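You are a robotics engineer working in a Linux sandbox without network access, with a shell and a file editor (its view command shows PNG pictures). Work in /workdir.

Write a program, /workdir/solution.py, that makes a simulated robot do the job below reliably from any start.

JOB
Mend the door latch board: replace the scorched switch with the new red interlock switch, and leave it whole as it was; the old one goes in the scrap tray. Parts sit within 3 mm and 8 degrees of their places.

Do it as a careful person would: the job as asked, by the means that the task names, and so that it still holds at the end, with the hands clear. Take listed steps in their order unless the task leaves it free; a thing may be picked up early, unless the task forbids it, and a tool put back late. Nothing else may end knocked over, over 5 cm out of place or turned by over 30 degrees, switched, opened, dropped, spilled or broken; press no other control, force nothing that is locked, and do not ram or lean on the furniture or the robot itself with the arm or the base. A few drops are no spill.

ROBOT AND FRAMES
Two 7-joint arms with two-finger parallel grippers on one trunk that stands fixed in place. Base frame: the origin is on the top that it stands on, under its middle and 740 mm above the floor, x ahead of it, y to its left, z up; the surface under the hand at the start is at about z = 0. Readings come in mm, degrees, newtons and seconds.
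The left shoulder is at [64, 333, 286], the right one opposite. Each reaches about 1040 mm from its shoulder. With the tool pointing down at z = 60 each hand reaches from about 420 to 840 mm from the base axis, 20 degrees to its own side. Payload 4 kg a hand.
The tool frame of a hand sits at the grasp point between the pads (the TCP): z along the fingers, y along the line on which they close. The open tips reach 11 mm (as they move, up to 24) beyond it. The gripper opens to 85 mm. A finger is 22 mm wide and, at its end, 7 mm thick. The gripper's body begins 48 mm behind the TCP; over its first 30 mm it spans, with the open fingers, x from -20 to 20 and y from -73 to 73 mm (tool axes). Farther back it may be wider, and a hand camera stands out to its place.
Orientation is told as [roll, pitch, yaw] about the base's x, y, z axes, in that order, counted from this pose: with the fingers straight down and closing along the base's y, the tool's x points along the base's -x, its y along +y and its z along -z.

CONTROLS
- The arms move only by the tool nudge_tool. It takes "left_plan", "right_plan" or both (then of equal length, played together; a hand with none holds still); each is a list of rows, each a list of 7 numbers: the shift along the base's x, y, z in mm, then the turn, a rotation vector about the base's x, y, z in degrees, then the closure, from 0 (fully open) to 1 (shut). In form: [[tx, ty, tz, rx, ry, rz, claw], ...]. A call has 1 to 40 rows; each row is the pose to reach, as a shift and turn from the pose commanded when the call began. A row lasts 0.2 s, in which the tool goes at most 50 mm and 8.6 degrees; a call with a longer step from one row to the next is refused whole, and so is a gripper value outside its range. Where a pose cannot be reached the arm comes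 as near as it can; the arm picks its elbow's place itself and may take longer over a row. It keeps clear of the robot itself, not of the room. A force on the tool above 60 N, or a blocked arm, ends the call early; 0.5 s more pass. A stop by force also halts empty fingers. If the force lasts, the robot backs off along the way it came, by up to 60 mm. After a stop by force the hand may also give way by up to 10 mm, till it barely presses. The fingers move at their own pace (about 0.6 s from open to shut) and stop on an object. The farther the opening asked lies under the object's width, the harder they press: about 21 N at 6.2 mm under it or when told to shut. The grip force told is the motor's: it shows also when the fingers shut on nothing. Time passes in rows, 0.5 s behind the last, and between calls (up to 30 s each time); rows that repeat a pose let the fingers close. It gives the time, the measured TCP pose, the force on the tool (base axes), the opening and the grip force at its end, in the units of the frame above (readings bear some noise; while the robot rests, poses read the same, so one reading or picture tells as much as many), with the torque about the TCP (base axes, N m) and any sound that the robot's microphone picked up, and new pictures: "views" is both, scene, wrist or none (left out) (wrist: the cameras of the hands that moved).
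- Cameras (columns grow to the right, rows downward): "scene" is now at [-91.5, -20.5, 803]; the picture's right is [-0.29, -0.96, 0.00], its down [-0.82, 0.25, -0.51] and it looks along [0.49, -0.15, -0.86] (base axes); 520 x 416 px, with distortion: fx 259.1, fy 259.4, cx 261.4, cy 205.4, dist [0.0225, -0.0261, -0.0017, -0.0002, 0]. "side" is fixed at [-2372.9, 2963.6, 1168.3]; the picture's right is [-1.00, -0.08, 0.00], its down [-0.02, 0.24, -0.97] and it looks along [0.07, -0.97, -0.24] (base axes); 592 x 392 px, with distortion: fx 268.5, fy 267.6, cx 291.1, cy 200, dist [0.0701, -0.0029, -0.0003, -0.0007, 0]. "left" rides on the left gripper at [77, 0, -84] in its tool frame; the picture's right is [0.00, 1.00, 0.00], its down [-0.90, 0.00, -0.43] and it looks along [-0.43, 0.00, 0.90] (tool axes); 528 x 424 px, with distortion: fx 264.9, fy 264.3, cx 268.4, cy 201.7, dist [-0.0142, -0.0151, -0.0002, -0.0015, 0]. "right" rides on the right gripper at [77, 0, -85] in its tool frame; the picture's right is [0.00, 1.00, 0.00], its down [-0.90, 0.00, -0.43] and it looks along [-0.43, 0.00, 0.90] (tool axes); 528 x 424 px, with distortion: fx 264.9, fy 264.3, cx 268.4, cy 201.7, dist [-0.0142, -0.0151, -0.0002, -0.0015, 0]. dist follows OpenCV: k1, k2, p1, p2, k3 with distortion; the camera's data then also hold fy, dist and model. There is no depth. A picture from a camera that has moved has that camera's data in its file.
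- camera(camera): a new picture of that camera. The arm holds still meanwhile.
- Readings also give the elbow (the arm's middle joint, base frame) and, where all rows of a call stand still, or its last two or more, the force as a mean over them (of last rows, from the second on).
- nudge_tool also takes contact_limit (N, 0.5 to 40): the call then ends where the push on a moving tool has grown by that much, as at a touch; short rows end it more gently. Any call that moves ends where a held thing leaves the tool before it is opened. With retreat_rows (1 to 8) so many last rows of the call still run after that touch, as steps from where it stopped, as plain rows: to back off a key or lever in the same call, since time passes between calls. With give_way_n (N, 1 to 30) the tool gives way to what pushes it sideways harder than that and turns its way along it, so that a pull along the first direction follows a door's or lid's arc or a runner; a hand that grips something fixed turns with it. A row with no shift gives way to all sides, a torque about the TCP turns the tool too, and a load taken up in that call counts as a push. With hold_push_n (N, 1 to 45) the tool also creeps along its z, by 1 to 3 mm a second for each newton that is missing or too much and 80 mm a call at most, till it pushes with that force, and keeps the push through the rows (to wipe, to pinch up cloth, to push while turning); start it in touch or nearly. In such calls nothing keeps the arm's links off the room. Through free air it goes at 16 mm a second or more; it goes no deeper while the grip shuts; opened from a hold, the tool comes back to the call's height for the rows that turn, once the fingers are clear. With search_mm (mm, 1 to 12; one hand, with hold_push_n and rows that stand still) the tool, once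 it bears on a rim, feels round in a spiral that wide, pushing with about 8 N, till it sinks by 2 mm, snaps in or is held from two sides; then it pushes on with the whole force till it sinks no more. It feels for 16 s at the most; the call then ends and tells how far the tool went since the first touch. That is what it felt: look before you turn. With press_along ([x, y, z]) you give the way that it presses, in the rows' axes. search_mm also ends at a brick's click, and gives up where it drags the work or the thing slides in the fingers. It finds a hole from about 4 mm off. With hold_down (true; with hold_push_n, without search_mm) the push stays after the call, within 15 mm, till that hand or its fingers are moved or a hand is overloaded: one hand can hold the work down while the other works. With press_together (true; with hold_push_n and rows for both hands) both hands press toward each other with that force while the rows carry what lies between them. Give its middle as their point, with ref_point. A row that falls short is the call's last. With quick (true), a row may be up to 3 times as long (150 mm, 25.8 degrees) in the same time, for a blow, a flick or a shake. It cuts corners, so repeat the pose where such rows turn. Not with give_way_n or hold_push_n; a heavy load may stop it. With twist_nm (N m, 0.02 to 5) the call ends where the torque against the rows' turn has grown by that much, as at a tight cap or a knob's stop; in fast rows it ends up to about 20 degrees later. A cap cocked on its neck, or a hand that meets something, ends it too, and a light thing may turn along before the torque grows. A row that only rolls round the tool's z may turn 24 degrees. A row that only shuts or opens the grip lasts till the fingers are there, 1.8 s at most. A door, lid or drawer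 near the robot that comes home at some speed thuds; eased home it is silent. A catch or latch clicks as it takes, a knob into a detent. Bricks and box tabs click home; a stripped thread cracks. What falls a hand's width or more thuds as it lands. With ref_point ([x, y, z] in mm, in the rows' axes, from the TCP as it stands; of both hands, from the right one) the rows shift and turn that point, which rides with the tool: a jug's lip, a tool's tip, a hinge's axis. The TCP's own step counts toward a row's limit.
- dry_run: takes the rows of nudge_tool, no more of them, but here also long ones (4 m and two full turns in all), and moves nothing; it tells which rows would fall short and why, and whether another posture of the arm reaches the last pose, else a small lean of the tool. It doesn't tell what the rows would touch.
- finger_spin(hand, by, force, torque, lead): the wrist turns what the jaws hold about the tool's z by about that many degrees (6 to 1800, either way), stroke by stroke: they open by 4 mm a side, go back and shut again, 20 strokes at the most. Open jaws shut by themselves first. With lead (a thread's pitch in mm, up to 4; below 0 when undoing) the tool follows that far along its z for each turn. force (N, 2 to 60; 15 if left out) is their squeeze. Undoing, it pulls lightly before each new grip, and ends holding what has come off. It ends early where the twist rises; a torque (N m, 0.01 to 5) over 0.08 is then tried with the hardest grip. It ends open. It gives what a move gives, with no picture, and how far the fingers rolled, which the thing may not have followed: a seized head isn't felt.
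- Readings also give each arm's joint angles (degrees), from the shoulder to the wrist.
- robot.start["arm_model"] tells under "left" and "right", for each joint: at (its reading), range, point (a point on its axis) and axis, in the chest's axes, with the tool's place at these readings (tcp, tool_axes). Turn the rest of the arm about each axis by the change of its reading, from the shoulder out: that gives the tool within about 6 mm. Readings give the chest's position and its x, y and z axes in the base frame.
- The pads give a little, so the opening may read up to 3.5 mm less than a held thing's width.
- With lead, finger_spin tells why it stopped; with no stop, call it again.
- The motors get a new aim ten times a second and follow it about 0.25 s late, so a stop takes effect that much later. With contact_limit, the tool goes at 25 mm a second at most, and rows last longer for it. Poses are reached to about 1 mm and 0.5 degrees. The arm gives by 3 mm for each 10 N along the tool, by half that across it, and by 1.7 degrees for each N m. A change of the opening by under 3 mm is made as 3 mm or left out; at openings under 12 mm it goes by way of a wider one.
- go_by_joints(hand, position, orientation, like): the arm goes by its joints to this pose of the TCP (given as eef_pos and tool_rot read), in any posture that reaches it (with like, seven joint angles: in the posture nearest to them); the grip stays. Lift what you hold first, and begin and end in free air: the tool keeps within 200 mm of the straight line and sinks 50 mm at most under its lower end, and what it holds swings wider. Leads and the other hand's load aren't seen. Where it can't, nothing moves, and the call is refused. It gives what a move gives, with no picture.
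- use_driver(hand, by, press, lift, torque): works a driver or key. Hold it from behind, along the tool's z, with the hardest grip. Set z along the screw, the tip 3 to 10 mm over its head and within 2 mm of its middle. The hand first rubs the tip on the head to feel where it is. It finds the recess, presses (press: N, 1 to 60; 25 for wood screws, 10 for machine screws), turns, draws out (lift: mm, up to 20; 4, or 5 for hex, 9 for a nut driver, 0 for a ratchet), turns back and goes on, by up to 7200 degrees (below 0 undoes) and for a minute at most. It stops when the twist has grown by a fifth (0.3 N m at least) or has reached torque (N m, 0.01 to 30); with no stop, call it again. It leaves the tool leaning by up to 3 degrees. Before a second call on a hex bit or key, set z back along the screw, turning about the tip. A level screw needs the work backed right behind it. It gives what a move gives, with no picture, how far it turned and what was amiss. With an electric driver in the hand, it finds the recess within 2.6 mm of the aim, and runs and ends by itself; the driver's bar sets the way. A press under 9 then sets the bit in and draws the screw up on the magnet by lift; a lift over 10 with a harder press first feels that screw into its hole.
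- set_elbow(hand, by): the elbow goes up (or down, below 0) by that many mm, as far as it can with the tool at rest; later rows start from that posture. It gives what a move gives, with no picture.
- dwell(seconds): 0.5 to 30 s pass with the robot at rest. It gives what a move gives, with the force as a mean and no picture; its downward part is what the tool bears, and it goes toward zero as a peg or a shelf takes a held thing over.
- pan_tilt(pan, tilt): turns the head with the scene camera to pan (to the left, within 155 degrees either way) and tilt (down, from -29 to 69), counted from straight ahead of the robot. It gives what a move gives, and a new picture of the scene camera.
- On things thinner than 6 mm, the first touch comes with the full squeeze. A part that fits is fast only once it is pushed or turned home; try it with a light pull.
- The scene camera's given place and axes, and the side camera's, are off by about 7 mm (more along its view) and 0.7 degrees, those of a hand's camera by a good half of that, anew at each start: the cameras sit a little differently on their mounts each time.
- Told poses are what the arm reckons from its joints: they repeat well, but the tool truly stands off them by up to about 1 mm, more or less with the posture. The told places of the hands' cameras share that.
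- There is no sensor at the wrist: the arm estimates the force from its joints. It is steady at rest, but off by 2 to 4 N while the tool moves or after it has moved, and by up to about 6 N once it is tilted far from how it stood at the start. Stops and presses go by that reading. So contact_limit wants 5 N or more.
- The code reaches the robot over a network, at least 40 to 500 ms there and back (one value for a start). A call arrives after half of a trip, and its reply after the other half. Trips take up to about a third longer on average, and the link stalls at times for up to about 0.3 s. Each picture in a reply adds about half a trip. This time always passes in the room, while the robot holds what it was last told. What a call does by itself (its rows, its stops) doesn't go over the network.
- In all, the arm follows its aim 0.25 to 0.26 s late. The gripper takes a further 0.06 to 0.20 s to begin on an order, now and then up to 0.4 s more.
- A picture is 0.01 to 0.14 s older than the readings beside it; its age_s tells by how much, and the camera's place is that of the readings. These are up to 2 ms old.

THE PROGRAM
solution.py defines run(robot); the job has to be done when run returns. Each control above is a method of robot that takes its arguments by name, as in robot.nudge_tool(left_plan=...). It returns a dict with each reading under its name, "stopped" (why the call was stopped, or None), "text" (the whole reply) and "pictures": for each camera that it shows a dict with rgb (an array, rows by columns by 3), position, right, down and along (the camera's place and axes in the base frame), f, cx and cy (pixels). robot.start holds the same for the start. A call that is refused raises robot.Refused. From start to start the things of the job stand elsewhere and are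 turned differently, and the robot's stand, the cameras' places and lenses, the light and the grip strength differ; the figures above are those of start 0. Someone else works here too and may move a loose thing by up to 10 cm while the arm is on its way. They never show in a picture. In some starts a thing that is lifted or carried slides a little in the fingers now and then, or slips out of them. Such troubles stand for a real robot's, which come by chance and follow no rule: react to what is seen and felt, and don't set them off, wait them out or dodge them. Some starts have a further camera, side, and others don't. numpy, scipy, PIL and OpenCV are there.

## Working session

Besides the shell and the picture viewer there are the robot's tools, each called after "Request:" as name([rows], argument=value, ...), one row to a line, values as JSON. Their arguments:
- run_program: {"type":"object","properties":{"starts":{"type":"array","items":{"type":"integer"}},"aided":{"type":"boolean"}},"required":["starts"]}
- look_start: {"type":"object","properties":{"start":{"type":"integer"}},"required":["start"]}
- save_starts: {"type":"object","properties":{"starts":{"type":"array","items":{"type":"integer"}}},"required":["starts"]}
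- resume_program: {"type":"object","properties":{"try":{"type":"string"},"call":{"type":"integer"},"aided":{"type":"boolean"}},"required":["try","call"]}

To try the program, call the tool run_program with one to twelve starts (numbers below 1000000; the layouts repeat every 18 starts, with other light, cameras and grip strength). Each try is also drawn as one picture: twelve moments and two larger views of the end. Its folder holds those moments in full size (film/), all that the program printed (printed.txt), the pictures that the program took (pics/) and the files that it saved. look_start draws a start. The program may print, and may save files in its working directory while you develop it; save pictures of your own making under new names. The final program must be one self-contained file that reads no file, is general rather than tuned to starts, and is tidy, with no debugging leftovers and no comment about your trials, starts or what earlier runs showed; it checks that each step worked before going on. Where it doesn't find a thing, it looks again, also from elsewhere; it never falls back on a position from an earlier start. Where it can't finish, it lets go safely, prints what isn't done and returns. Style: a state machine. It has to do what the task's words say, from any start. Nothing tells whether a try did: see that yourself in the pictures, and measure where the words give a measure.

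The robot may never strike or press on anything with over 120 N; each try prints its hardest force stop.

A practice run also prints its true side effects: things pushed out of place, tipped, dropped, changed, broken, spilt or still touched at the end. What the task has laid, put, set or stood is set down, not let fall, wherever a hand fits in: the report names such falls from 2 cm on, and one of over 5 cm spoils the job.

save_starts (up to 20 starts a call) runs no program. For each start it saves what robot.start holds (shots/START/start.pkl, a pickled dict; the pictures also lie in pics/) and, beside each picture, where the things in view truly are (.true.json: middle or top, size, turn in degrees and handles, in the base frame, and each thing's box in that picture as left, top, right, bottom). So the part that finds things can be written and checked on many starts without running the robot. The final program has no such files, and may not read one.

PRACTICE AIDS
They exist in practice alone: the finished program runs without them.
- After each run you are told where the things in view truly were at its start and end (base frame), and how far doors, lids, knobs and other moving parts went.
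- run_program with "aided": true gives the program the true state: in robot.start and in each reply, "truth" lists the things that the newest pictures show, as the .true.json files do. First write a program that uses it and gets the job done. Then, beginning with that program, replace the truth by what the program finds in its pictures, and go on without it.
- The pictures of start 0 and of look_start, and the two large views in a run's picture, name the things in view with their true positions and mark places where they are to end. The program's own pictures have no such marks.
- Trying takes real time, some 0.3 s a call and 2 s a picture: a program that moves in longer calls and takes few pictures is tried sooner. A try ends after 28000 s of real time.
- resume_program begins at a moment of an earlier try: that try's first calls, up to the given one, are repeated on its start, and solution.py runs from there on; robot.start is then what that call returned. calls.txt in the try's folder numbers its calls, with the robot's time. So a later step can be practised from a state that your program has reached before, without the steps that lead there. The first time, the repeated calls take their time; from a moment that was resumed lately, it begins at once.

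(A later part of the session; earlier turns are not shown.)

```bash
cd /workdir && cat src/f_job.py
```

```text
# -------------------------------------------------------------------------------- job

HOVER = 100.0           # TCP height for carrying and for a close look
LOAD_HEIGHT = 68.0      # a carried part clears the board with its lowest corner this high
CAP_PUSHES = (8.0, 14.0)    # how far the aim goes past the touch; a stretched arm gives more
MOST_TROUBLES = 14      # on end, with no part brought to its place in between
MOST_STEPS = 200


class State(Enum):
    PREPARE = auto()
    SEARCH = auto()
    EXAMINE = auto()
    SET_RIGHT = auto()
    REMOVE_CAP = auto()
    REMOVE_BAR = auto()
    SCRAP_OLD = auto()
    FIT_SWITCH = auto()
    FIT_BAR = auto()
    FIT_CAP = auto()
    PRESS_CAP = auto()
    INSPECT = auto()
    RECOVER = auto()
    GIVE_UP = auto()
    WITHDRAW = auto()
    END = auto()


HEADWAY = (State.REMOVE_CAP, State.REMOVE_BAR, State.SCRAP_OLD,
           State.FIT_SWITCH, State.FIT_BAR, State.FIT_CAP)


def cheapest(options, *extra_costs):
    """Of (cost, option) pairs the one that costs least once its extra costs are counted in."""
    best = (np.inf, None)
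    for cost, option in sorted(options, key=first):
        if cost >= best[0]:
            break
        for extra_cost in extra_costs:
            if cost < best[0]:
                cost += extra_cost(option)
        if cost < best[0]:
            best = (cost, option)
    return best


class Job:
    """The state machine: each state does one step and checks it; what is known names the next."""

    def __init__(self, robot):
        self.robot = robot
        self.room = Room([np.zeros(3)] + [Linkage(robot.start, side).foot for side in SIDES])
        self.arms = [Arm(robot, side, self.room) for side in SIDES]
        self.arm = min(self.arms, key=lambda arm: abs(arm.pose.p[1]))
        self.stations = [0.65 * (self.arms[0].pose.p + self.arms[1].pose.p) / 2.0]
        self.steps = 0
        self.troubles = []      # the arm and the pose it tried, for each since the last headway
        self.inspected = False

    def run(self):
        steps = {
            State.PREPARE: self.prepare, State.SEARCH: self.search,
            State.EXAMINE: self.examine, State.SET_RIGHT: self.set_right,
            State.REMOVE_CAP: self.remove_cap, State.REMOVE_BAR: self.remove_bar,
            State.SCRAP_OLD: self.scrap_old, State.FIT_SWITCH: self.fit_switch,
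            State.FIT_BAR: self.fit_bar, State.FIT_CAP: self.fit_cap,
            State.PRESS_CAP: self.press_cap, State.INSPECT: self.inspect,
            State.RECOVER: self.recover, State.GIVE_UP: self.give_up, State.WITHDRAW: self.withdraw}
        state = State.PREPARE
        while state is not State.END:
            self.steps += 1
            try:
                steps[state]()
                state = self.after_success(state)
            except (Trouble, self.robot.Refused) as trouble:
                print(f"{state.name}: {trouble}")
                tried = self.arm.goal if isinstance(trouble, OutOfReach) else self.arm.aim
                self.troubles.append((self.arm, tried))
                state = self.after_trouble(state)
        undone = self.undone()
        print("Not done: " + "; ".join(undone) if undone else "The latch board is mended.")

    def after_success(self, state):
        room = self.room
        if state in (State.GIVE_UP, State.WITHDRAW):
            return State.WITHDRAW if state is State.GIVE_UP else State.END
        if state in HEADWAY:
            self.troubles.clear()
        if self.steps > MOST_STEPS:
            return State.GIVE_UP
        if room.lost():
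            return State.SEARCH
        if room.doubtful():
            return State.EXAMINE
        if room.astray():
            return State.SET_RIGHT
        if room.new.place is not Place.BOARD:
            if any(cap.place is Place.BOARD for cap in room.caps):
                return State.REMOVE_CAP
            if room.bar.place is Place.BOARD:
                return State.REMOVE_BAR
        if room.old.place is not Place.TRAY:
            return State.SCRAP_OLD
        if room.new.place is not Place.BOARD:
            return State.FIT_SWITCH
        if room.bar.place is not Place.BOARD:
            return State.FIT_BAR
        if any(cap.place is Place.BOARD and not cap.fast for cap in room.caps):
            return State.PRESS_CAP
        if any(cap.place is not Place.BOARD for cap in room.caps):
            return State.FIT_CAP
        return State.WITHDRAW if self.inspected else State.INSPECT

    def after_trouble(self, state):
        if state in (State.GIVE_UP, State.WITHDRAW):
            return self.after_success(state)
        return State.RECOVER if len(self.troubles) < MOST_TROUBLES else State.GIVE_UP

    def undone(self):
        room = self.room
        undone = [f"the {part.name} is not on the board" for part in room.kept
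                  if part.place is not Place.BOARD]
        undone += [f"a {cap.name} is not pushed home" for cap in room.caps
                   if cap.place is Place.BOARD and not cap.fast]
        if room.old.place is not Place.TRAY:
            undone.append(f"the {room.old.name} is not in the scrap tray")
        return undone or ([] if self.inspected else ["the last inspection"])

    # states

    def prepare(self):
        for arm in self.arms:
            arm.rise_to(HIGH)
        self.engage(self.arm)
        self.survey(self.stations[0])

    def search(self):
        thing = self.room.lost()[0]
        if thing.pose is not None:
            for view in self.views_of(thing.pose.p, 230.0):
                self.room.search(thing, [view], thing.pose.p, 1.5 * SEARCH_RADIUS)
                if not thing.lost:
                    return
        self.survey(self.next_station())
        if thing.lost:
            raise Trouble(f"the {thing.name} is not to be seen")

    def examine(self):
        part = self.room.doubtful()[0]
        self.engage(self.arm_for(part.centre))
        self.calibrate()
        self.arm.set_opening(FULL_OPENING)
        views = list(self.views_of(part.centre, 82.0, ahead=-45.0))
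        if len(views) < 2:
            raise Trouble(f"no camera can be brought near the {part.name}")
        self.room.examine(part, views)

    def set_right(self):
        """Brings a fallen part onto the mat, or a quarter turn nearer to upright."""
        part = self.room.astray()[0]
        wrong_side_up = part.turns_to_upright(part.pose.R) > 0
        turn_over = (wrong_side_up and part is not self.room.bar
                     and not self.room.board.is_under(part.centre))
        spots = self.room.free_spots(part, self.room.board.pose.p)
        self.take(part, spots, Part.turning_holds if turn_over else Part.holds)
        self.put_on_mat(spots, topple=wrong_side_up and part is self.room.bar)

    def remove_cap(self):
        cap = next(cap for cap in self.room.caps if cap.place is Place.BOARD)
        cap.fast = False
        self.lay_aside(cap)

    def remove_bar(self):
        self.lay_aside(self.room.bar)

    def scrap_old(self):
        tray, old = self.room.tray, self.room.old
        spots = [(0.0, Pose.of_thing(TRAY_FLOOR * UP, yaw)) for yaw in range(0, 360, 30)]
        self.take(old, on(tray, spots))
        spot_in_tray = self.carry_to(tray, spots)[0]
        self.set_down(tray.pose @ spot_in_tray)
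        self.let_go(Place.TRAY)
        self.check_scrapped([self.look_from_above()])

    def fit_switch(self):
        self.fit(self.room.new)

    def fit_bar(self):
        self.fit(self.room.bar)

    def fit_cap(self):
        self.fit(next(cap for cap in self.room.caps if cap.place is not Place.BOARD))

    def press_cap(self):
        """Presses a cap that has not snapped on with the tips of the shut fingers."""
        cap = next(cap for cap in self.room.caps if cap.place is Place.BOARD and not cap.fast)
        hold = self.hover_over(cap, [(0.0, cap.pose)])
        arm, planned = self.arm, cap.pose @ hold.taking
        lowest_edge = PAD_HALF_WIDTH * -np.sign(round(planned.tilt))
        top = cap.pose.at_height(cap.corners[:, 2].max()).p
        tool = tips_at(top, planned.yaw, planned.tilt) @ Pose([-lowest_edge, 0.0, 0.0])
        arm.set_opening(0.0)
        arm.straight(tool.shifted(12.0 * UP), 3.0, contact_limit=TOUCH)
        touch = arm.straight(tool.shifted(-6.0 * UP), 1.0, contact_limit=TOUCH)
        if not touch["stopped"] or arm.pose.p[2] > tool.p[2] + 4.0:
            cap.lose()
            raise Trouble(f"the {cap.name} does not stand as high as it should")
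        cap.fast = arm.push_down(25.0)
        arm.rise_to(HOVER, 10.0)
        arm.set_opening(hold.width + FINGER_PLAY)
        self.check_seated(cap, arm.look())
        if not cap.fast:
            raise Trouble(f"the {cap.name} was not pushed hard enough")

    def inspect(self):
        """A last look at the scrap tray and at the caps, which hold bar and switch down."""
        room = self.room
        self.check_scrapped(self.views_of(room.tray.pose.p, 180.0))
        self.engage(self.arm_for(room.board.pose.p))
        self.calibrate()
        views = list(self.views_of(room.board.pose.p, 130.0, ahead=35.0, count=2))
        if not views:
            raise Trouble("no camera can be brought over the board")
        for cap in room.caps:
            self.check_seated(cap, *views)
        self.inspected = True

    def recover(self):
        """Gets the hand empty and clear, so that any step can follow."""
        arm = self.arm
        if arm.folded:
            return
        if not arm.load:
            arm.set_opening(max(arm.opening + 4.0, 20.0))
        arm.rise_to(HOVER, 10.0)
        if arm.load:
            self.put_on_mat(self.room.free_spots(arm.load, arm.pose.p))

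    def give_up(self):
        arm = self.arm
        if arm.load:
            arm.straight(arm.aim.at_height(10.0), 3.0, contact_limit=TOUCH)
            self.let_go(Place.LOOSE)

    def withdraw(self):
        if not self.arm.folded:
            self.arm.rise_to(HOVER + 50.0)

    # looking

    def engage(self, arm):
        for other in self.arms:
            if other is not arm:
                other.fold()
        self.arm = arm
        arm.unfold()

    def arm_for(self, point):
        """The working arm, unless the other one is clearly better placed to look at a point."""
        def awkwardness(arm):
            distance = flat_distance(point, arm.linkage.shoulder)
            return abs(distance - 430.0) + 150.0 * (arm is not self.arm)

        return min(self.arms, key=awkwardness)

    def views_of(self, point, z, ahead=0.0, count=4):
        """Views of a point from several sides, each taken when it is asked for."""
        self.engage(self.arm_for(point))
        return self.arm.look_from(self.arm.viewpoints(point, z, ahead, count))

    def look_from_above(self):
        self.arm.rise_to(HOVER, 10.0)
        return self.arm.look()

    def survey(self, station):
        views = list(self.views_of(station, HIGH))
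        self.room.map_mat(views)
        for thing in self.room.lost() if self.room.mat.any() and views else []:
            self.room.search(thing, views, station, 500.0)

    def next_station(self):
        """A place over bare mat, within reach and well off those looked from so far."""
        points = self.room.mat_points[::8, ::8].reshape(-1, 3)
        within_reach = np.linalg.norm(points, axis=1) < 520.0
        points = points[within_reach & (self.room.free_room(points) > 70.0)]
        if not len(points):
            return self.stations[0]
        apart = np.min([flat_distance(points, station) for station in self.stations], axis=0)
        self.stations.append(points[np.abs(apart - 260.0).argmin()])
        return self.stations[-1]

    def calibrate(self):
        """Finds, once, the camera's true place on the hand from views of the white plate."""
        arm, board = self.arm, self.room.board
        if arm.calibrated:
            return
        views = list(arm.look_from(arm.viewpoints(board.pose.p, 130.0, 35.0, 4, sway=25.0)))
        if len(views) < 2:
            raise Trouble(f"the {arm.side} camera cannot be brought over the board")
        places = []
        for view in views:
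            self.room.search(board, [view], board.pose.p, SEARCH_RADIUS)
            places.append(board.pose.p)
        guess = Pose(np.mean(places, axis=0), board.pose.R)
        fit = fit_outline(views, BOARD, guess, (10, 10, 0, 0, 0, 5),
                          mount_spread=(4, 4, 7, 0.1, 0.1, 0.1), reaches=(20, 12, 6, 3, 2, 2))
        if fit.support < WELL_MATCHED or not fit.mount.is_near(Pose(), 30.0, 2.5):
            board.lose()
            raise Trouble("the views of the latch board do not agree")
        for view in views:
            view.camera = view.camera @ fit.mount
        self.room.note(board, fit.pose, views)
        arm.mount, arm.calibrated = fit.mount, True

    def past_load(self, view):
        return view.without([self.arm.load_pose(view.tool).apply(self.arm.load.shape.corners)])

    def measure_hold(self, view):
        """Measures how the part sits between the fingers."""
        arm, part = self.arm, self.arm.load
        hidden_sides = part is not self.room.bar     # the fingers cover them, and centre the part
        spread = (4, 0.08, 0, 0, 0, 0) if hidden_sides else (4, 1, 0, 0, 3, 1)
        fit = fit_outline([view], part.shape, arm.load_pose(view.tool), spread,
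                          axes=turn(view.tool.yaw * UP))
        if fit.support < 0.3:
            raise Trouble(f"the {part.name} sits badly in the fingers")
        tool = fit.pose.inverse() @ view.tool
        arm.hold = Hold(tool, tool, arm.hold.width)

    def check_seated(self, part, *views):
        for view in views:
            self.room.measure(self.room.board, view)
            spread = (2, 2, 0, 0, 0, 0 if part.shape is CAP else 2)
            fit = fit_outline([view], part.shape, part.pose, spread, reaches=(4, 2, 2))
            if fit.support > MATCHED and part.distance_from(fit.pose) < 2.5:
                return
        part.lose()
        raise Trouble(f"the {part.name} is not seen in its place")

    def check_scrapped(self, views):
        tray, old = self.room.tray, self.room.old
        for view in views:
            score, pose = spot([view], SCORCHED, tray.pose.p, 60.0, TRAY_FLOOR, tray.is_under)
            if score > SCRAPPED:
                old.pose = pose
                return
        old.lose()
        raise Trouble(f"the {old.name} is not seen in the tray")

    # planning

    def effort(self, arm, tool):
        """How hard it is to work at a tool pose and see from there, and how it went before."""
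        if np.any(self.room.gap(tool.apply(HAND_BALLS[:, :3])) < HAND_BALLS[:, 3] + 2.0):
            return np.inf
        effort = arm.posture(tool)[0]
        on_the_way = [levelled(tool).at_height(HOVER)]
        if is_steep(tool):
            on_the_way += [tool.at_height(LEAN_HEIGHT), levelled(tool).at_height(LEAN_HEIGHT)]
        for pose in on_the_way:
            if effort < np.inf:
                effort = max(effort, arm.posture(pose)[0])
        if self.room.board.is_under(tool.p):
            effort += self.room.board.gap(tool.apply(HAND_BALLS[-1, :3]) * [1, 1, 0]) / 60.0
        for troubled_arm, pose in self.troubles:
            if troubled_arm is arm and flat_distance(pose.p, tool.p) < 30.0:
                effort += 2.0 if pose.apart(tool)[1] < 8.0 else 0.7
        return effort

    def best_target(self, arm, putting, targets, yaw):
        """The easiest of the targets for a hand that comes turned to `yaw`, with its cost."""
        return cheapest(targets, lambda target: abs(wrap(target.yaw + putting.yaw - yaw)) / 360.0,
                        lambda target: self.effort(arm, target @ putting))

    def best_grasp(self, part, targets, ways=Part.holds):
        """The easiest arm and hold for taking a part to one of the targets; None if none."""
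        def taking_cost(grasp):
            arm, hold = grasp
            tool = part.pose @ hold.taking
            return abs(wrap(tool.yaw - arm.pose.yaw)) / 360.0 + self.effort(arm, tool)

        def putting_cost(grasp):
            arm, hold = grasp
            return self.best_target(arm, hold.putting, targets, (part.pose @ hold.taking).yaw)[0]

        holds = ways(part, lambda points: self.room.gap(points, but=part))
        grasps = [(cost + 2.0 * (arm is not self.arm), (arm, hold))
                  for arm in self.arms for cost, hold in holds]
        return cheapest(grasps, taking_cost, putting_cost)[1]

    # handling

    def lay_aside(self, part):
        spots = self.room.free_spots(part, part.centre)
        self.take(part, spots)
        self.put_on_mat(spots)

    def take(self, part, targets, ways=Part.holds):
        """Takes a part up for one of the targets, or else moves it to where that is easier."""
        stuck = part.place is Place.LOOSE and part.fumbles > 2
        if not stuck and self.best_grasp(part, targets, ways):
            self.pick(part, targets, ways)
            return
        goal = min(targets, key=first)[1].p if targets else part.centre
        spots = [(cost + abs(wrap(spot.yaw - 100.0 * len(self.troubles))) / 90.0, spot)
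                 for cost, spot in self.room.free_spots(part, goal)]
        if stuck or part.place is Place.LOOSE and not self.best_grasp(part, spots):
            self.push_clear(part)
        else:
            self.pick(part, spots)
            self.put_on_mat(spots)
        raise Trouble(f"the {part.name} had to be moved first")

    def hover_over(self, part, targets, ways=Part.holds):
        """Brings a hand over a part, measures where that is now, and gives the hold for it."""
        for _ in range(5):
            grasp = self.best_grasp(part, targets, ways)
            if not grasp:
                if part.place is Place.LOOSE:
                    part.lose()
                raise Trouble(f"no hand can reach the {part.name}")
            arm, hold = grasp
            self.engage(arm)
            if not arm.calibrated:
                self.calibrate()
                continue
            planned = part.pose @ hold.taking
            arm.travel(planned.at_height(HOVER))
            arm.set_opening(hold.width + FINGER_PLAY)
            self.room.measure(self.room.board if part.place is Place.BOARD else part, arm.look())
            if planned.is_near(part.pose @ hold.taking, 15.0, 10.0):
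                return hold
        raise Trouble(f"the {part.name} does not stay put")

    def push_clear(self, part):
        """Pushes a part that the fingers cannot get round a little way into the open."""
        part.fumbles = 0
        push = self.hover_over(part, [(0.0, part.pose)], Part.pushes)
        arm, start, end = self.arm, part.pose @ push.taking, part.pose @ push.putting
        arm.set_opening(0.0)
        arm.straight(start.at_height(arm.aim.p[2]))
        part.lose()
        arm.straight(start, 3.0, contact_limit=TOUCH)
        arm.straight(end.at_height(arm.aim.p[2]), 2.0, contact_limit=TOUCH)
        arm.rise_to(HOVER, 10.0)

    def pick(self, part, targets, ways=Part.holds):
        hold = self.hover_over(part, targets, ways)
        part.fumbles += 1
        arm, seated = self.arm, part.place is Place.BOARD
        arm.straight((part.pose @ hold.taking).shifted(20.0 * UP))
        self.room.measure(self.room.board if seated else part, arm.look())
        tool = part.pose @ hold.taking
        if flat_distance(tool.p, arm.pose.p) > 5.0:
            raise Trouble(f"the hand is not over the {part.name}")
        arm.straight(tool, 3.0, contact_limit=TOUCH)
        if arm.pose.p[2] > tool.p[2] + 2.5:
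            part.lose()
            raise Trouble(f"the fingers met something above the {part.name}")
        arm.set_opening(0.0)
        if abs(arm.opening - hold.width) > 2.5:
            part.lose()
            raise Trouble(f"the fingers did not get hold of the {part.name}")
        arm.load, arm.hold = part, hold.moved(Pose(tool.local(arm.pose.p) * [1, 0, 1]))
        part.place, part.doubtful, part.fumbles = Place.HAND, not hold.keeps_level, 0
        off_the_pins = arm.aim.shifted((6.0 + part.pin_length * seated) * UP)
        arm.straight(off_the_pins, 2.0, contact_limit=35.0)
        arm.rise_to(max(HOVER, LOAD_HEIGHT + tool.p[2] - part.corners[:, 2].min()), 10.0)

    def easiest(self, targets):
        """The target to which the load is brought most easily."""
        arm = self.arm
        target = self.best_target(arm, arm.hold.putting, targets, arm.pose.yaw)[1]
        if target is None:
            raise OutOfReach(f"the {arm.side} hand finds no place for the {arm.load.name}")
        return target

    def carry_over(self, target):
        """Carries the load over a target, and gives the view from there."""
        self.arm.travel(levelled(target @ self.arm.hold.putting).at_height(HOVER))
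        return self.arm.look()

    def carry_to(self, thing, targets):
        """Carries the load over one of these poses in a thing's frame; gives it, and the view."""
        for _ in range(4):
            before, target = thing.pose, self.easiest(on(thing, targets))
            view = self.carry_over(target)
            self.room.measure(thing, self.past_load(view))
            if thing.pose.is_near(before, 15.0, 10.0):
                return before.inverse() @ target, view
        raise Trouble(f"the {thing.name} does not stay put")

    def put_on_mat(self, spots, topple=False):
        part, target = self.arm.load, self.easiest(spots)
        self.room.use_up(target.p)
        view = self.past_load(self.carry_over(target))
        length, width = part.halves[0, :2] + 18.0
        area = flat_grid(np.arange(-length, length, 2.0), np.arange(-width, width, 2.0), 0.0)
        if view.share("green", target.apply(area)) < 0.93:
            raise Trouble(f"the place meant for the {part.name} is not free")
        self.set_down(target)
        self.let_go(Place.LOOSE)
        if topple:
            self.push_over()
        view = self.look_from_above()
        if not part.doubtful:
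            self.room.measure(part, view)

    def set_down(self, target):
        """Lowers the load till it rests on the target's floor."""
        arm, part = self.arm, self.arm.load
        tool = target @ arm.hold.putting
        if is_steep(tool):
            arm.lean_to(tool)
        arm.straight(tool.at_height(min(tool.p[2] + 30.0, arm.aim.p[2])), 10.0)
        touch = arm.straight(tool.shifted(-7.0 * UP), 2.0, contact_limit=TOUCH)
        if not touch["stopped"] or arm.pose.p[2] > tool.p[2] + 12.0:
            raise Trouble(f"the {part.name} found no footing")
        part.pose = arm.load_pose(tool).shifted((arm.pose.p - tool.p) * [1, 1, 0])

    def let_go(self, place):
        arm = self.arm
        arm.load.place, arm.load = place, None
        arm.set_opening(arm.opening + FINGER_PLAY + 2.0)

    def push_over(self):
        """Tips the bar, which stands on edge between the open fingers, onto its face."""
        arm = self.arm
        droop = PAD_HALF_WIDTH * abs(arm.aim.R[2, 0])
        tips = arm.aim.apply([0.0, 0.0, TIP_REACH])[2] - droop
        arm.straight(arm.aim.shifted((12.0 - tips) * UP))
        arm.straight(arm.aim @ Pose([0.0, arm.opening / 2.0 + 8.0, 0.0]), 2.0, contact_limit=TOUCH)

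    def fit(self, part):
        """Puts a part on its pins or posts, if it can the way round that it was."""
        board = self.room.board
        seats = [(2.5 * bool(yaw), part.seat.turned(yaw)) for yaw in part.turns]
        self.take(part, on(board, seats))
        arm = self.arm
        seat, view = self.carry_to(board, seats)
        self.measure_hold(view)
        ready = (board.pose @ seat).shifted((part.pin_length + 4.0) * UP)
        arm.straight(ready @ arm.hold.putting, 3.0, contact_limit=TOUCH)
        view = arm.look()
        self.measure_hold(view)
        self.room.measure(board, self.past_load(view))

        tool = board.pose @ seat @ arm.hold.putting
        arm.heard_snap = False
        arm.straight(tool.at_height(arm.aim.p[2]))
        arm.straight(tool.shifted(-6.0 * UP), 1.0, contact_limit=TOUCH)
        if arm.pose.p[2] > tool.p[2] + 3.5:
            arm.feel_in()
        if arm.pose.p[2] > tool.p[2] + 3.5 or flat_distance(arm.pose.p, tool.p) > 5.0:
            raise Trouble(f"the {part.name} did not go on")
        for depth in CAP_PUSHES if part in self.room.caps else ():
            if not arm.heard_snap:
                arm.push_down(depth)
        part.pose = board.pose @ part.seat
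        self.let_go(Place.BOARD)
        if part in self.room.caps:
            part.fast = arm.heard_snap
        self.check_seated(part, self.look_from_above())


def on(thing, targets):
    """Targets that are given in a thing's frame, in the base frame."""
    return [(cost, thing.pose @ pose) for cost, pose in targets]


def run(robot):
    Job(robot).run()
```

```bash
cd /workdir && cat src/a_geometry.py src/b_seeing.py
```

```text
"""Mends the microwave door latch board.

The two retainer caps and the keeper bar are taken off and laid aside, the scorched
switch goes into the scrap tray, the red switch goes onto its pins, and bar and caps
are put back. Everything is found with the hand cameras. One arm works at a time while
the other stands folded over its base. Lengths are in mm, angles in degrees.
"""
import contextlib
import copy
import itertools
from dataclasses import dataclass, replace
from enum import Enum, auto
from typing import Callable

import cv2
import numpy as np
from scipy.optimize import least_squares
from scipy.spatial.transform import Rotation


class Trouble(Exception):
    """A step did not work; the job looks at things afresh and goes on from there."""


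class OutOfReach(Trouble):
    """An arm found no posture or no way for a pose; it has touched nothing."""


# --------------------------------------------------------------------------- geometry

UP = np.array([0.0, 0.0, 1.0])
FINGERS_DOWN = np.diag([-1.0, 1.0, -1.0])
FULL_OPENING = 85.3
TIP_REACH = 24.4            # nearly shut fingertips beyond the TCP
PAD_HALF_WIDTH = 11.0


def first(pair):
    return pair[0]


def wrap(angle):
    return (angle + 180.0) % 360.0 - 180.0


def turn(vector):
    return Rotation.from_rotvec(vector, degrees=True).as_matrix()


def turn_vector(matrix):
    return Rotation.from_matrix(matrix).as_rotvec(degrees=True)


def heading(angle):
    return np.array([np.cos(np.radians(angle)), np.sin(np.radians(angle)), 0.0])


def bearing(vector):
    return np.degrees(np.arctan2(vector[1], vector[0]))


def flat_distance(a, b):
    return np.linalg.norm((np.asarray(a) - b)[..., :2], axis=-1)


def flat_grid(xs, ys, z):
    return np.array([(x, y, z) for x in xs for y in ys], float)


class Pose:
    """A place p and axes R. Yaw is about the vertical, tilt about the pose's own y."""

    def __init__(self, p=(0.0, 0.0, 0.0), R=None):
        self.p = np.array(p, float)
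        self.R = np.eye(3) if R is None else R

    @classmethod
    def of_thing(cls, p, yaw=0.0, tilt=0.0):
        return cls(p, turn([0, 0, yaw]) @ turn([0, tilt, 0]))

    @classmethod
    def of_tool(cls, p, yaw, tilt=0.0):
        return cls(p, cls.of_thing(p, yaw, tilt).R @ FINGERS_DOWN)

    def __matmul__(self, other):
        return Pose(self.apply(other.p), self.R @ other.R)

    def apply(self, points):
        return np.asarray(points, float) @ self.R.T + self.p

    def local(self, points):
        return (np.asarray(points, float) - self.p) @ self.R

    def inverse(self):
        return Pose(-self.p @ self.R, self.R.T)

    def shifted(self, shift):
        return Pose(self.p + shift, self.R)

    def turned(self, yaw):
        return Pose(self.p, turn(yaw * UP) @ self.R)

    def at_height(self, z):
        return Pose([self.p[0], self.p[1], z], self.R)

    def toward(self, other, share):
        rotation = turn(share * turn_vector(other.R @ self.R.T))
        return Pose(self.p + share * (other.p - self.p), rotation @ self.R)

    def apart(self, other):
        """The distance and the angle to another pose."""
        return np.linalg.norm(other.p - self.p), np.linalg.norm(turn_vector(other.R @ self.R.T))

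    def is_near(self, other, distance, angle):
        return np.all(np.less(self.apart(other), (distance, angle)))

    @property
    def yaw(self):
        return bearing(self.R[:, 1]) - 90.0

    @property
    def tilt(self):
        return np.degrees(np.arctan(-self.R[2, 0] / self.R[2, 2]))


# ----------------------------------------------------------------------------- seeing

MAT_COLOUR = np.array([0.726, 1.0, 0.86], np.float32)      # the green mat in white light
COLOURS = {     # bounds on log(red / green), log(blue / green) and log(brightness)
    "green": ((-0.7, -0.45, -9), (-0.15, 0.05, 9)),
    "white": ((-0.14, -0.25, 0.0), (0.16, 0.2, 9)),
    "dark": ((-0.14, -0.25, -9), (0.2, 0.35, -0.1)),
    "yellow": ((-0.05, -3.0, -9), (0.36, -0.5, 9)),
    "gold": ((-0.05, -3.0, -9), (0.45, -0.28, 9)),
    "orange": ((0.36, -3.0, -9), (3.0, -0.26, 9)),
    "red": ((0.25, -0.26, -9), (3.0, 0.4, 9)),
    "sooty": ((-0.03, -0.42, -9), (3.0, 0.3, 0.05)),
    "blue": ((-3.0, 0.25, -9), (0.0, 3.0, 9)),
}


class View:
    """One picture of a hand camera, balanced on the mat's colour."""

    def __init__(self, picture, tool, opening, mount):
        axes = np.array([picture["right"], picture["down"], picture["along"]]).T
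        self.camera = Pose(picture["position"], Rotation.from_matrix(axes).as_matrix()) @ mount
        self.tool = tool
        self.focal = np.array([picture["f"], picture.get("fy", picture["f"])])
        self.centre = np.array([picture["cx"], picture["cy"]])
        self.distortion = picture.get("dist", np.zeros(5))
        self.clear = np.ones(picture["rgb"].shape[:2], np.float32)
        for finger in finger_corners(opening):
            self.hide(tool.apply(finger))
        rgb = cv2.GaussianBlur(picture["rgb"].astype(np.float32), (0, 0), 0.7) + 4.0
        self.rgb = rgb / self.mat_colour(rgb) * MAT_COLOUR
        red, green, blue = np.log(self.rgb).transpose(2, 0, 1)
        self.tones = np.dstack([red - green, blue - green, green])

    def mat_colour(self, rgb):
        """The mat is the greenest wide thing in a picture."""
        pixels = rgb[::3, ::3][self.clear[::3, ::3] > 0]
        greenness = np.log(pixels[:, 1] / pixels[:, 0])
        mat = pixels[np.abs(greenness - np.percentile(greenness, 88) + 0.03) < 0.08]
        return np.median(mat, axis=0)

    def project(self, points, camera=None):
        local = (camera or self.camera).local(points)
        x, y = np.moveaxis(local[..., :2] / np.maximum(local[..., 2:], 10.0), -1, 0)
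        k1, k2, p1, p2, k3 = self.distortion
        r2 = np.minimum(x * x + y * y, 2.0)
        gain = 1 + r2 * (k1 + r2 * (k2 + r2 * k3)) + 2 * (p1 * y + p2 * x) * (r2 < 2.0)
        distorted = np.stack([x * gain + p2 * r2, y * gain + p1 * r2], axis=-1)
        return distorted * self.focal + self.centre

    def hide(self, corners, margin=3):
        """Leaves out of account what the convex solid with these corners covers."""
        hull = cv2.convexHull(np.clip(self.project(corners), -9999, 9999).astype(np.int32))
        cv2.fillConvexPoly(self.clear, hull, 0.0)
        cv2.polylines(self.clear, [hull], True, 0.0, 2 * margin)

    def without(self, solids):
        """This view with some more solids hidden."""
        view = copy.copy(self)
        view.clear = self.clear.copy()
        for corners in solids:
            view.hide(corners)
        return view

    def shows_hole(self, face, radius):
        """Above 0 if a face, which looks along its z, is uneven round its middle; 0 if unseen."""
        sight = face.local(self.camera.p)
        if sight[2] < 0.25 * np.linalg.norm(sight):
            return 0.0
        across = Pose.of_thing((0, 0, 0), bearing(sight))
        lines = radius * flat_grid((-0.25, 0, 0.25), np.linspace(-1, 1, 11), 0)
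        pixels = self.project((face @ across).apply(lines))
        shades = np.log(sample(self.rgb[..., 0], pixels) + 0.01).reshape(3, -1)
        return min(shades.std(axis=1).mean(), 0.3) - 0.06

    def colour(self, name):
        low, high = COLOURS[name]
        return cv2.inRange(self.tones, low, high).astype(np.float32) / 255.0

    def votes(self, colour, pixels):
        """At each pixel 1 for the colour, -1 for another and 0 where nothing is seen."""
        return sample((2.0 * self.colour(colour) - 1.0) * self.clear, pixels)

    def share(self, colour, points):
        """How much of what is seen at these points has the colour."""
        pixels = self.project(points)
        seen = sample(self.clear, pixels)
        return (sample(self.colour(colour), pixels) * seen).sum() / max(seen.sum(), 1.0)


def finger_corners(opening):
    """The corners of convex solids that hold the fingers and the palm, in the tool frame."""
    gap = opening / 2.0 + 1.0
    tip = TIP_REACH - 13.5 * (opening / FULL_OPENING) ** 2.5
    finger = [(11, gap, tip), (11, gap + 6, tip), (13, gap, tip - 65), (13, gap + 22, tip - 42)]
    link = [(15, gap + 8, tip - 45), (15, gap + 26, tip - 42), (20, 12, -70), (20, 66, -75)]
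    solids = [[(x * front, y * side, z) for x, y, z in corners for front in (-1, 1)]
              for corners in (finger, link) for side in (-1, 1)]
    return np.array(solids, float)


def sample(image, pixels, interpolation=cv2.INTER_LINEAR):
    """The picture's values at these pixels; 0 outside it."""
    grid = np.clip(pixels, -9, 9999).astype(np.float32)
    return cv2.remap(image, grid if grid.ndim == 3 else grid[None], None,
                     interpolation).reshape(grid.shape[:-1])


def grid_points(centre, radius, step, z):
    """A level square lattice; rows run along y, columns along x."""
    offsets = np.arange(-int(radius / step), int(radius / step) + 1) * step
    x, y = np.meshgrid(centre[0] + offsets, centre[1] + offsets)
    return np.dstack([x, y, np.full_like(x, z)])


def inside(points, rectangle):
    x_low, x_high, y_low, y_high = rectangle
    x, y = points[..., 0], points[..., 1]
    return (x >= x_low) & (x <= x_high) & (y >= y_low) & (y <= y_high)


@dataclass(frozen=True)
class Patch:
    """A level area of a thing or round it that has a colour, or with weight < 0 has not."""
    colour: str
    weight: float
    rectangle: tuple
    hole: tuple = (1, 0, 1, 0)

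    def covers(self, points):
        return inside(points, self.rectangle) & ~inside(points, self.hole)


def spot(views, shape, centre, radius, floor=0.0, allowed=None):
    """The best match of a shape's colour pattern, seen from above: its score and its pose."""
    reach = max(np.hypot(*np.abs(patch.rectangle).reshape(2, 2).max(1)) for patch in shape.patches)
    points = grid_points(centre, radius + reach, shape.grain, floor + shape.pattern_height)
    pixels = [view.project(points) for view in views]
    seen = np.maximum(sum(sample(view.clear, at) for view, at in zip(views, pixels)), 1.0)
    votes = {colour: sum(view.votes(colour, at) for view, at in zip(views, pixels)) / seen
             for colour in {patch.colour for patch in shape.patches}}
    barred = flat_distance(points, centre) > radius
    if allowed:
        barred |= ~allowed(points)
    best = (-np.inf, None)
    for yaw in shape.search_yaws:
        local = Pose.of_thing((0, 0, 0), yaw).local(grid_points((0, 0), reach, shape.grain, 0))
        score = 0.0
        for patch in shape.patches:
            kernel = patch.covers(local).astype(np.float32)
            score += cv2.filter2D(votes[patch.colour], -1, kernel * patch.weight / kernel.sum())
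        score[barred] = -np.inf
        index = np.unravel_index(score.argmax(), score.shape)
        if score[index] > best[0]:
            best = (score[index], Pose.of_thing(points[index] - shape.pattern_height * UP, yaw))
    return best


class Outline:
    """Points along a shape's silhouette in a view, and the picture's edge next to each."""

    def __init__(self, view, shape, pose, camera, reach):
        self.view = view
        corners = view.project(pose.apply(shape.corners), camera)
        hull = cv2.convexHull(corners.astype(np.float32), returnPoints=False).ravel()
        hull = np.r_[hull, hull[0]]
        sides = np.diff(corners[hull], axis=0)
        run = np.r_[0.0, np.cumsum(np.linalg.norm(sides, axis=1))]
        marks = np.linspace(0.0, run[-1], 201)[1:-1]
        points = np.array([np.interp(marks, run, column) for column in shape.corners[hull].T]).T
        normals = sides[np.searchsorted(run, marks) - 1] @ [[0, -1], [1, 0]]
        normals /= np.linalg.norm(normals, axis=1, keepdims=True)
        pixels = view.project(pose.apply(points), camera)
        seen = sample(view.clear, pixels) > 0.99

        across = np.arange(-reach - 1.0, reach + 1.01, 0.25)
        lines = pixels[:, None] + across[:, None] * normals[:, None]
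        profiles = sample(shape.contrast(view), lines, cv2.INTER_CUBIC)
        unhidden = sample(view.clear, lines) > 0.99
        fall = (profiles[:, :-4] - profiles[:, 4:]) * unhidden[:, :-4] * unhidden[:, 4:]
        peak = np.clip(fall.argmax(axis=1), 2, fall.shape[1] - 3)
        before, top, after = (fall[np.arange(len(peak)), peak + k] for k in (-2, 0, 2))
        bend = np.minimum(before - 2 * top + after, -1e-6)
        offset = across[peak + 2] + 0.25 * (before - after) / bend
        found = seen & (top > shape.least_edge) & (top >= np.maximum(before, after))

        self.seen = points[seen]
        self.points, self.normals = points[found], normals[found]
        self.edges = (pixels + offset[:, None] * normals)[found]

    def misses(self, pose, camera):
        """By how many pixels the silhouette lies outside the edges."""
        pixels = self.view.project(pose.apply(self.points), camera)
        return ((pixels - self.edges) * self.normals).sum(axis=1)


@dataclass
class Fit:
    pose: Pose
    mount: Pose         # the correction found for the camera's place
    support: float      # the share of the visible silhouette that lies on an edge


def softened(misses, scale):
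    """Misses that hardly grow beyond `scale`, so that stray edges count for little."""
    return np.sign(misses) * scale * np.sqrt(np.log1p((misses / scale) ** 2))


def fit_outline(views, shape, pose, spread, axes=np.eye(3), mount_spread=(0,) * 6,
                reaches=(8, 4, 2, 2)):
    """Shifts and turns a shape, about `axes` and within `spread`, till it matches the views."""
    scale = np.r_[spread, mount_spread, 0.4]
    free = np.flatnonzero(scale)

    def unpack(values):
        change = np.zeros(len(scale))
        change[free] = values * scale[free]
        moved = Pose(pose.p + axes @ change[:3], turn(axes @ change[3:6]) @ pose.R)
        return moved, Pose(change[6:9], turn(change[9:12])), change[12]

    def misses(values):
        moved, mount, swell = unpack(values)
        return np.hstack([line.misses(moved, line.view.camera @ mount) for line in lines]) + swell

    def residuals(values):
        return np.r_[softened(misses(values), 0.2 * reach), 0.3 * values[:-1], values[-1]]

    values = np.zeros(len(free))
    for reach in reaches:
        moved, mount, _ = unpack(values)
        lines = [Outline(view, shape, moved, view.camera @ mount, reach) for view in views]
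        values = least_squares(residuals, values, max_nfev=25).x
    seen = np.vstack([line.seen for line in lines])
    met = np.vstack([line.points for line in lines])[np.abs(misses(values)) < 0.8]
    support = len(met) / max(len(seen), 40)
    if shape.ends_from:
        ends_met, ends_seen = (np.sum(np.abs(points[:, 0]) > shape.ends_from)
                               for points in (met, seen))
        support = min(support, 0.25 + ends_met / max(ends_seen, 6))
    return Fit(*unpack(values)[:2], support)
```

```bash
cd /workdir && cat src/c_things.py
```

```text
# ----------------------------------------------------------------------------- things

def block(length, width, bottom, top, radius=0.0):
    """The corners of an upright block with rounded upright edges."""
    angles = np.arange(7.5, 360.0, 15.0) if radius else np.arange(45.0, 360.0, 90.0)
    ring = np.array([np.sign(heading(angle)) * [length / 2 - radius, width / 2 - radius, 0]
                     + radius * heading(angle) for angle in angles])
    return np.vstack([ring + z * UP for z in {bottom, top}])


def lightness(view):
    return (view.rgb.mean(axis=2) / 2.0) ** 2


def redness(view):
    red, green = view.rgb[..., 0], view.rgb[..., 1]
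    return 2.0 * (red - green) / (red + green + 0.2)


def yellowness(view):
    red, blue = view.rgb[..., 0], view.rgb[..., 2]
    return 2.0 * (red - blue) / (red + blue + 0.2)


def drabness(view):
    return redness(view) - 0.6 * view.tones[..., 2]


@dataclass(frozen=True, eq=False)
class Shape:
    """What a kind of thing looks like. Its frame lies in the middle of its underside."""
    corners: np.ndarray         # of the solid whose silhouette is fitted
    contrast: Callable          # a picture in which the thing is lighter than what is round it
    least_edge: float
    patches: tuple              # its colour pattern from above
    pattern_height: float
    grain: float                # the step in which the pattern is sought
    search_yaws: range
    end_marks: list = ()        # colours and points that tell one end from the other
    least_score: float = 0.45   # of its colour pattern
    ends_from: float = None     # a slender thing matches only if its ends, beyond this x, do


PLATE_TOP, TRAY_FLOOR = 19.0, 4.0
BOARD = Shape(
    block(163.0, 76.2, PLATE_TOP, PLATE_TOP), lightness, 0.025,
    (Patch("white", 0.45, (-79, 79, -36, 36), (-79, 79, -18, 18)),
     Patch("dark", 0.25, (-90, 90, -48, 48), (-83, 83, -40, 40)),
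     Patch("green", 0.3, (-122, 122, -82, 82), (-106, 106, -68, 68))),
    PLATE_TOP, 3.0, range(0, 180, 5),
    [("blue", flat_grid(range(34, 47, 2), range(-8, 19, 2), 29.0))])
TRAY = Shape(
    block(120.0, 90.0, 24.0, 24.0, 12.0), yellowness, 0.08,
    (Patch("yellow", 0.6, (-55, 55, -40, 40)),
     Patch("yellow", -0.4, (-80, 80, -65, 65), (-66, 66, -51, 51))),
    14.0, 3.0, range(0, 180, 5))
LEAFLET = Shape(
    np.array([(x, y, z) for x in (-210, 210) for y, z in ((0, 0), (134, 265), (200, 0))], float),
    lightness, 0.05,
    (Patch("white", 0.25, (-205, 205, 4, 24)),
     Patch("green", -0.25, (-205, 205, 4, 24)),
     Patch("green", 0.3, (-210, 210, -20, -4)),
     Patch("green", 0.2, (-245, 245, -4, 20), (-218, 218, -4, 20))),
    0.0, 5.0, range(0, 360, 3))
SWITCH = Shape(
    block(16.0, 28.0, 0.0, 10.3, 1.5), redness, 0.08,
    (Patch("red", 0.6, (-7, 7, -13, 13)),
     Patch("red", -0.4, (-17, 17, -23, 23), (-11, 11, -17, 17))),
    7.0, 1.5, range(0, 180, 10),
    [("gold", flat_grid(np.arange(-5, 5.1, 0.5), range(17, 22), 5.0))])
SCORCHED = replace(
    SWITCH, contrast=drabness, end_marks=(), least_score=0.55,
    patches=(Patch("sooty", 0.38, (-7, 7, -13, 13)), Patch("red", 0.22, (-7, 7, -13, 13)),
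             Patch("sooty", -0.4, (-17, 17, -23, 23), (-11, 11, -17, 17))))
BAR = Shape(
    block(158.0, 16.0, 0.0, 10.0, 4.0), drabness, 0.06,
    (Patch("dark", 0.5, (-76, 76, -6, 6)),
     Patch("dark", -0.3, (-76, 76, -22, 22), (-76, 76, -13, 13)),
     Patch("dark", -0.2, (-96, 96, -8, 8), (-84, 84, -8, 8))),
    7.0, 2.0, range(0, 180, 3), ends_from=77.0)
CAP = Shape(
    block(18.0, 18.0, 0.0, 15.0, 9.0), redness, 0.08,
    (Patch("orange", 0.6, (-7, 7, -7, 7)),
     Patch("orange", -0.4, (-21, 21, -21, 21), (-15, 15, -15, 15))),
    8.0, 1.5, range(1))

SEAT_LINE = 4.5     # posts and switches stand this far off the white plate's middle
BOARD_BOXES = [     # x, y, length, width, top
    (0, SEAT_LINE, 180, 100, 16),           # base
    (0, 0, 163, 76, PLATE_TOP),             # plate
    (0, -13, 96, 3, 24),                    # rib
    *[(side * x, *rest) for side in (-1, 1) for x, *rest in (
        (39, SEAT_LINE, 20, 28, 29.3),      # neighbouring switch
        (39, 22.5, 14, 8, 26.8),            # its terminals
        (44, -27, 32, 9, 29),               # ramp
        (68, SEAT_LINE, 16, 16, 29.3),      # collar
        (68, SEAT_LINE, 6, 6, 48))]]        # post
BOARD_RIMS = [      # the base's dark edges, which look like the bar
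    block(180.0, width, 0.0, 16.0) + [0, y, 0] for y, width in ((47.0, 15.0), (-42.5, 6.0))]
TRAY_BOXES = [(0, 0, 120, 90, TRAY_FLOOR), (-58, 0, 4, 90, 24), (58, 0, 4, 90, 24),
              (0, -43, 120, 4, 24), (0, 43, 120, 4, 24)]


class Place(Enum):
    BOARD = auto()      # on its pins or posts
    HAND = auto()
    LOOSE = auto()
    TRAY = auto()


class Thing:
    """Something on the table, and where it was last seen."""

    def __init__(self, name, shape, boxes):
        self.name, self.shape = name, shape
        boxes = np.array(boxes, float)      # the room it takes up; the first spans the others
        self.middles = boxes[:, [0, 1, 4]] * [1.0, 1.0, 0.5]
        self.halves = boxes[:, 2:] / 2.0
        self.pose = None
        self.lost = True

    def lose(self):
        self.lost = True

    def gap(self, points):
        outside = np.abs(self.pose.local(points)[..., None, :] - self.middles) - self.halves
        return np.linalg.norm(np.maximum(outside, 0.0), axis=-1).min(axis=-1)

    def is_under(self, point):
        return self.gap(point * [1.0, 1.0, 0.0]) < 0.01

    def solid(self):
        length, width, height = 2.0 * self.halves.max(axis=0)
        return self.pose.apply(block(length, width, 0.0, height) + self.middles[0] * [1, 1, 0])


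@dataclass(frozen=True, eq=False)
class Hold:
    """A way to take a part and put it down again."""
    taking: Pose        # the tool's pose in the part's frame
    putting: Pose       # the tool's pose in the level frame on which the part is put
    width: float

    def moved(self, change):
        return Hold(self.taking @ change, self.putting @ change, self.width)

    @property
    def keeps_level(self):
        return self.taking.is_near(self.putting, 0.1, 0.1)


FINGER_PLAY = 10.0          # the fingers come down this much wider than a part
TILTS = (0, 12, -12, 24, -24)
SLIDES = (0.0, 6.0, -6.0)   # how far off its middle a pad may meet a part
PUSH_STROKE = 33.0
TURNING_TILT = 56.0         # a part that is let go at this tilt settles on its next side
QUARTER_TURNS = (np.eye(3), turn([90, 0, 0]), turn([0, 90, 0]))


def tips_at(point, yaw, tilt):
    return Pose.of_tool(point, yaw, tilt) @ Pose([0.0, 0.0, -TIP_REACH])


def finger_sweep(opening, width):
    """The room that fingers need to come down and close to a width, as points in the tool frame."""
    return np.array([(x, side * y, TIP_REACH - back) for back in (0, 12, 25, 40) for side in (-1, 1)
                     for x in np.linspace(-PAD_HALF_WIDTH, PAD_HALF_WIDTH, 5)
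                     for y in np.linspace(width / 2 + 1.0, opening / 2 + 7 + 0.35 * back, 4)])


class Part(Thing):
    """Something that is taken from the board or put on it."""
    pin_length = None       # how far its pins or posts rise over the seat
    grips = ()              # cost, point, closing axis and width, in its own frame
    tip_gap = 1.8           # between the fingertips and what it rests on
    turns = (0,)            # the turns that leave it the same
    rests = QUARTER_TURNS[:2]       # the sides on which it can lie
    turning_tilts = (-24,)          # at which it is taken to be turned over, the best first
    holes = ()              # the faces round them, and their radius: they tell which side is up

    def __init__(self, name, shape, boxes, place, seat):
        super().__init__(name, shape, boxes)
        self.place = place
        self.lost = place is not Place.BOARD
        self.doubtful = False       # it may lie any way up
        self.fumbles = 0            # how often the fingers have missed it as it lies
        self.seat = Pose(seat)      # in the board's frame
        self.middle = shape.corners.mean(axis=0)

    def lose(self):
        self.place, self.lost, self.doubtful = Place.LOOSE, True, True

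    @property
    def centre(self):
        return self.pose.apply(self.middle)

    @property
    def corners(self):
        return self.pose.apply(self.shape.corners)

    @property
    def upright(self):
        return self.pose.R[2, 2] > 0.9999

    def posed(self, centre, axes):
        return Pose(centre - axes @ self.middle, axes)

    def distance_from(self, pose):
        """How far the part's outside is from where it would be in that pose."""
        others = pose.apply(self.shape.corners)
        return np.linalg.norm(self.corners[:, None] - others, axis=2).min(axis=1).max()

    def turns_to_upright(self, axes):
        """The quarter turns that a hand needs to bring the part upright from these axes."""
        if axes[2, 2] > 0.7:
            return 0
        return 1 if max(axes[2] @ heading(90 + yaw) for yaw in self.turns) > 0.7 else 2

    def upmost_axis(self):
        axis = self.pose.R[:, np.abs(self.pose.R[2]).argmax()]
        return axis * np.sign(axis[2])

    def footing(self, yaw, lean):
        """The frame under the side that faces down once a hand at `yaw` has leaned on by `lean`."""
        if self.upright and not lean:
            return self.pose
        pitch = np.degrees(np.arctan2(self.upmost_axis() @ heading(yaw), self.upmost_axis()[2]))
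        frame = Pose.of_thing(self.centre, yaw, pitch - lean)
        return frame @ Pose(frame.local(self.corners)[:, 2].min() * UP)

    def holds(self, gap, turn_over=False):
        """The holds for which `gap` shows room, each with a cost."""
        holds = []
        tilts = self.turning_tilts if turn_over else TILTS
        tip_gap = self.tip_gap if self.upright else Part.tip_gap
        for (cost, point, axis, width), sign, tilt in itertools.product(self.grips, (1, -1), tilts):
            closing = sign * self.pose.R @ axis
            if abs(closing[2]) > 0.72:
                continue
            yaw, point = bearing(closing) - 90.0, self.pose.apply(self.middle + point)
            footing = self.footing(yaw, (TURNING_TILT - tilt) * turn_over)
            turns_left = self.turns_to_upright(footing.R.T @ self.pose.R)
            if turn_over and turns_left >= self.turns_to_upright(self.pose.R):
                continue
            half = self.footing(yaw, 0.0).local(self.centre)[2]
            droop = PAD_HALF_WIDTH * abs(np.sin(np.radians(tilt)))
            deepest = max(tip_gap + droop - half, half - 14.0)
            cost += 1.5 * ((tilt - tilts[0]) / 12.0) ** 2 + 6.0 * abs(closing[2])
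            sweep = finger_sweep(width + FINGER_PLAY, width)
            for slide, z in itertools.product(SLIDES, np.arange(deepest, droop + 1.5, 1.0)):
                tool = tips_at(point + slide * heading(yaw) + z * UP, yaw, tilt)
                if gap(tool.apply(sweep)).min() > 1.2:
                    hold = Hold(self.pose.inverse() @ tool, footing.inverse() @ tool, width)
                    holds.append((cost + z - deepest + abs(slide), hold))
                    break
        return holds

    def turning_holds(self, gap):
        return self.holds(gap, turn_over=True)

    def pushes(self, gap):
        """The strokes with which shut fingers can push the part into the open, each with a cost."""
        pushes, sweep = [], finger_sweep(0.0, 0.0)
        around = self.centre + flat_grid(range(-18, 19, 3), range(-18, 19, 3), 0.0)
        heights = (-1.0, self.corners[:, 2].max() - self.centre[2] - 3.0)
        for angle in range(0, 360, 15):
            way = Pose.of_thing(self.centre, angle)
            shifts = np.linspace(0.0, PUSH_STROKE, 4)[:, None, None] * heading(angle)
            crowding = np.mean(gap(around + shifts) < 1.0)
            behind = way.local(self.solid())[:, 0].min() - PAD_HALF_WIDTH - 3.0
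            yaws = (angle, angle + 180)
            for slide, z, yaw, tilt in itertools.product(SLIDES, heights, yaws, TILTS):
                tool = tips_at(way.apply([behind, slide, z]), yaw, tilt)
                if gap(tool.apply(sweep) + shifts[:3]).min() > 1.2:
                    start, end = (self.pose.inverse() @ tool.shifted(shifts[k, 0]) for k in (0, -1))
                    cost = 25.0 * crowding + abs(slide) / 6.0 + abs(tilt) / 12.0 + z / 3.0
                    pushes.append((cost, Hold(start, end, 0.0)))
        return pushes


class Switch(Part):
    pin_length = 7.0
    grips = ((0, (0, 5, 0), (1, 0, 0), 16.0),       # clear of the plunger
             (0, (0, 0, 0), (0, 0, 1), 10.3))
    rests = QUARTER_TURNS
    holes = [(Pose.of_thing((5.1 * end, 11.1 * end, z), tilt=tilt), 2.4)
             for end in (-1, 1) for z, tilt in ((0.0, 180.0), (10.3, 0.0))]

    def __init__(self, name, shape, place):
        boxes = [(0, 4, 20, 36, 7.8), (0, 0, 20, 28, 10.3)]     # with and without the terminals
        super().__init__(name, shape, boxes, place, (0, SEAT_LINE, PLATE_TOP))


class Bar(Part):
    pin_length = 18.7
    grips = [(abs(x) / 3.0, (x, 0, 0), axis, width) for x in (0, 25, -25, 50, -50)
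             for axis, width in (((0, 1, 0), 16.0), ((0, 0, 1), 10.0))]
    turns = (0, 180)

    def __init__(self):
        boxes = [(0, 0, 158, 16, 10)]
        super().__init__("keeper bar", BAR, boxes, Place.BOARD, (0, SEAT_LINE, 29.3))


class Cap(Part):
    pin_length = 8.0
    grips = [(3, (0, 0, 0), (0, 0, 1), 15.0)] + [      # held across its corners it rolls a little
        (2 * (angle % 90 == 0), (0, 0, 0), heading(angle), 18.0) for angle in range(0, 180, 30)]
    tip_gap = 3.0
    turns = range(0, 360, 30)
    turning_tilts = (-18, -24, -10, 0)
    holes = [(Pose.of_thing((0, 0, 0), tilt=180.0), 5.5)]

    def __init__(self, x):
        boxes = [(0, 0, 18, 18, 15)]
        super().__init__("retainer cap", CAP, boxes, Place.BOARD, (x, SEAT_LINE, 40.0))
        self.fast = True        # pushed home on its post
```

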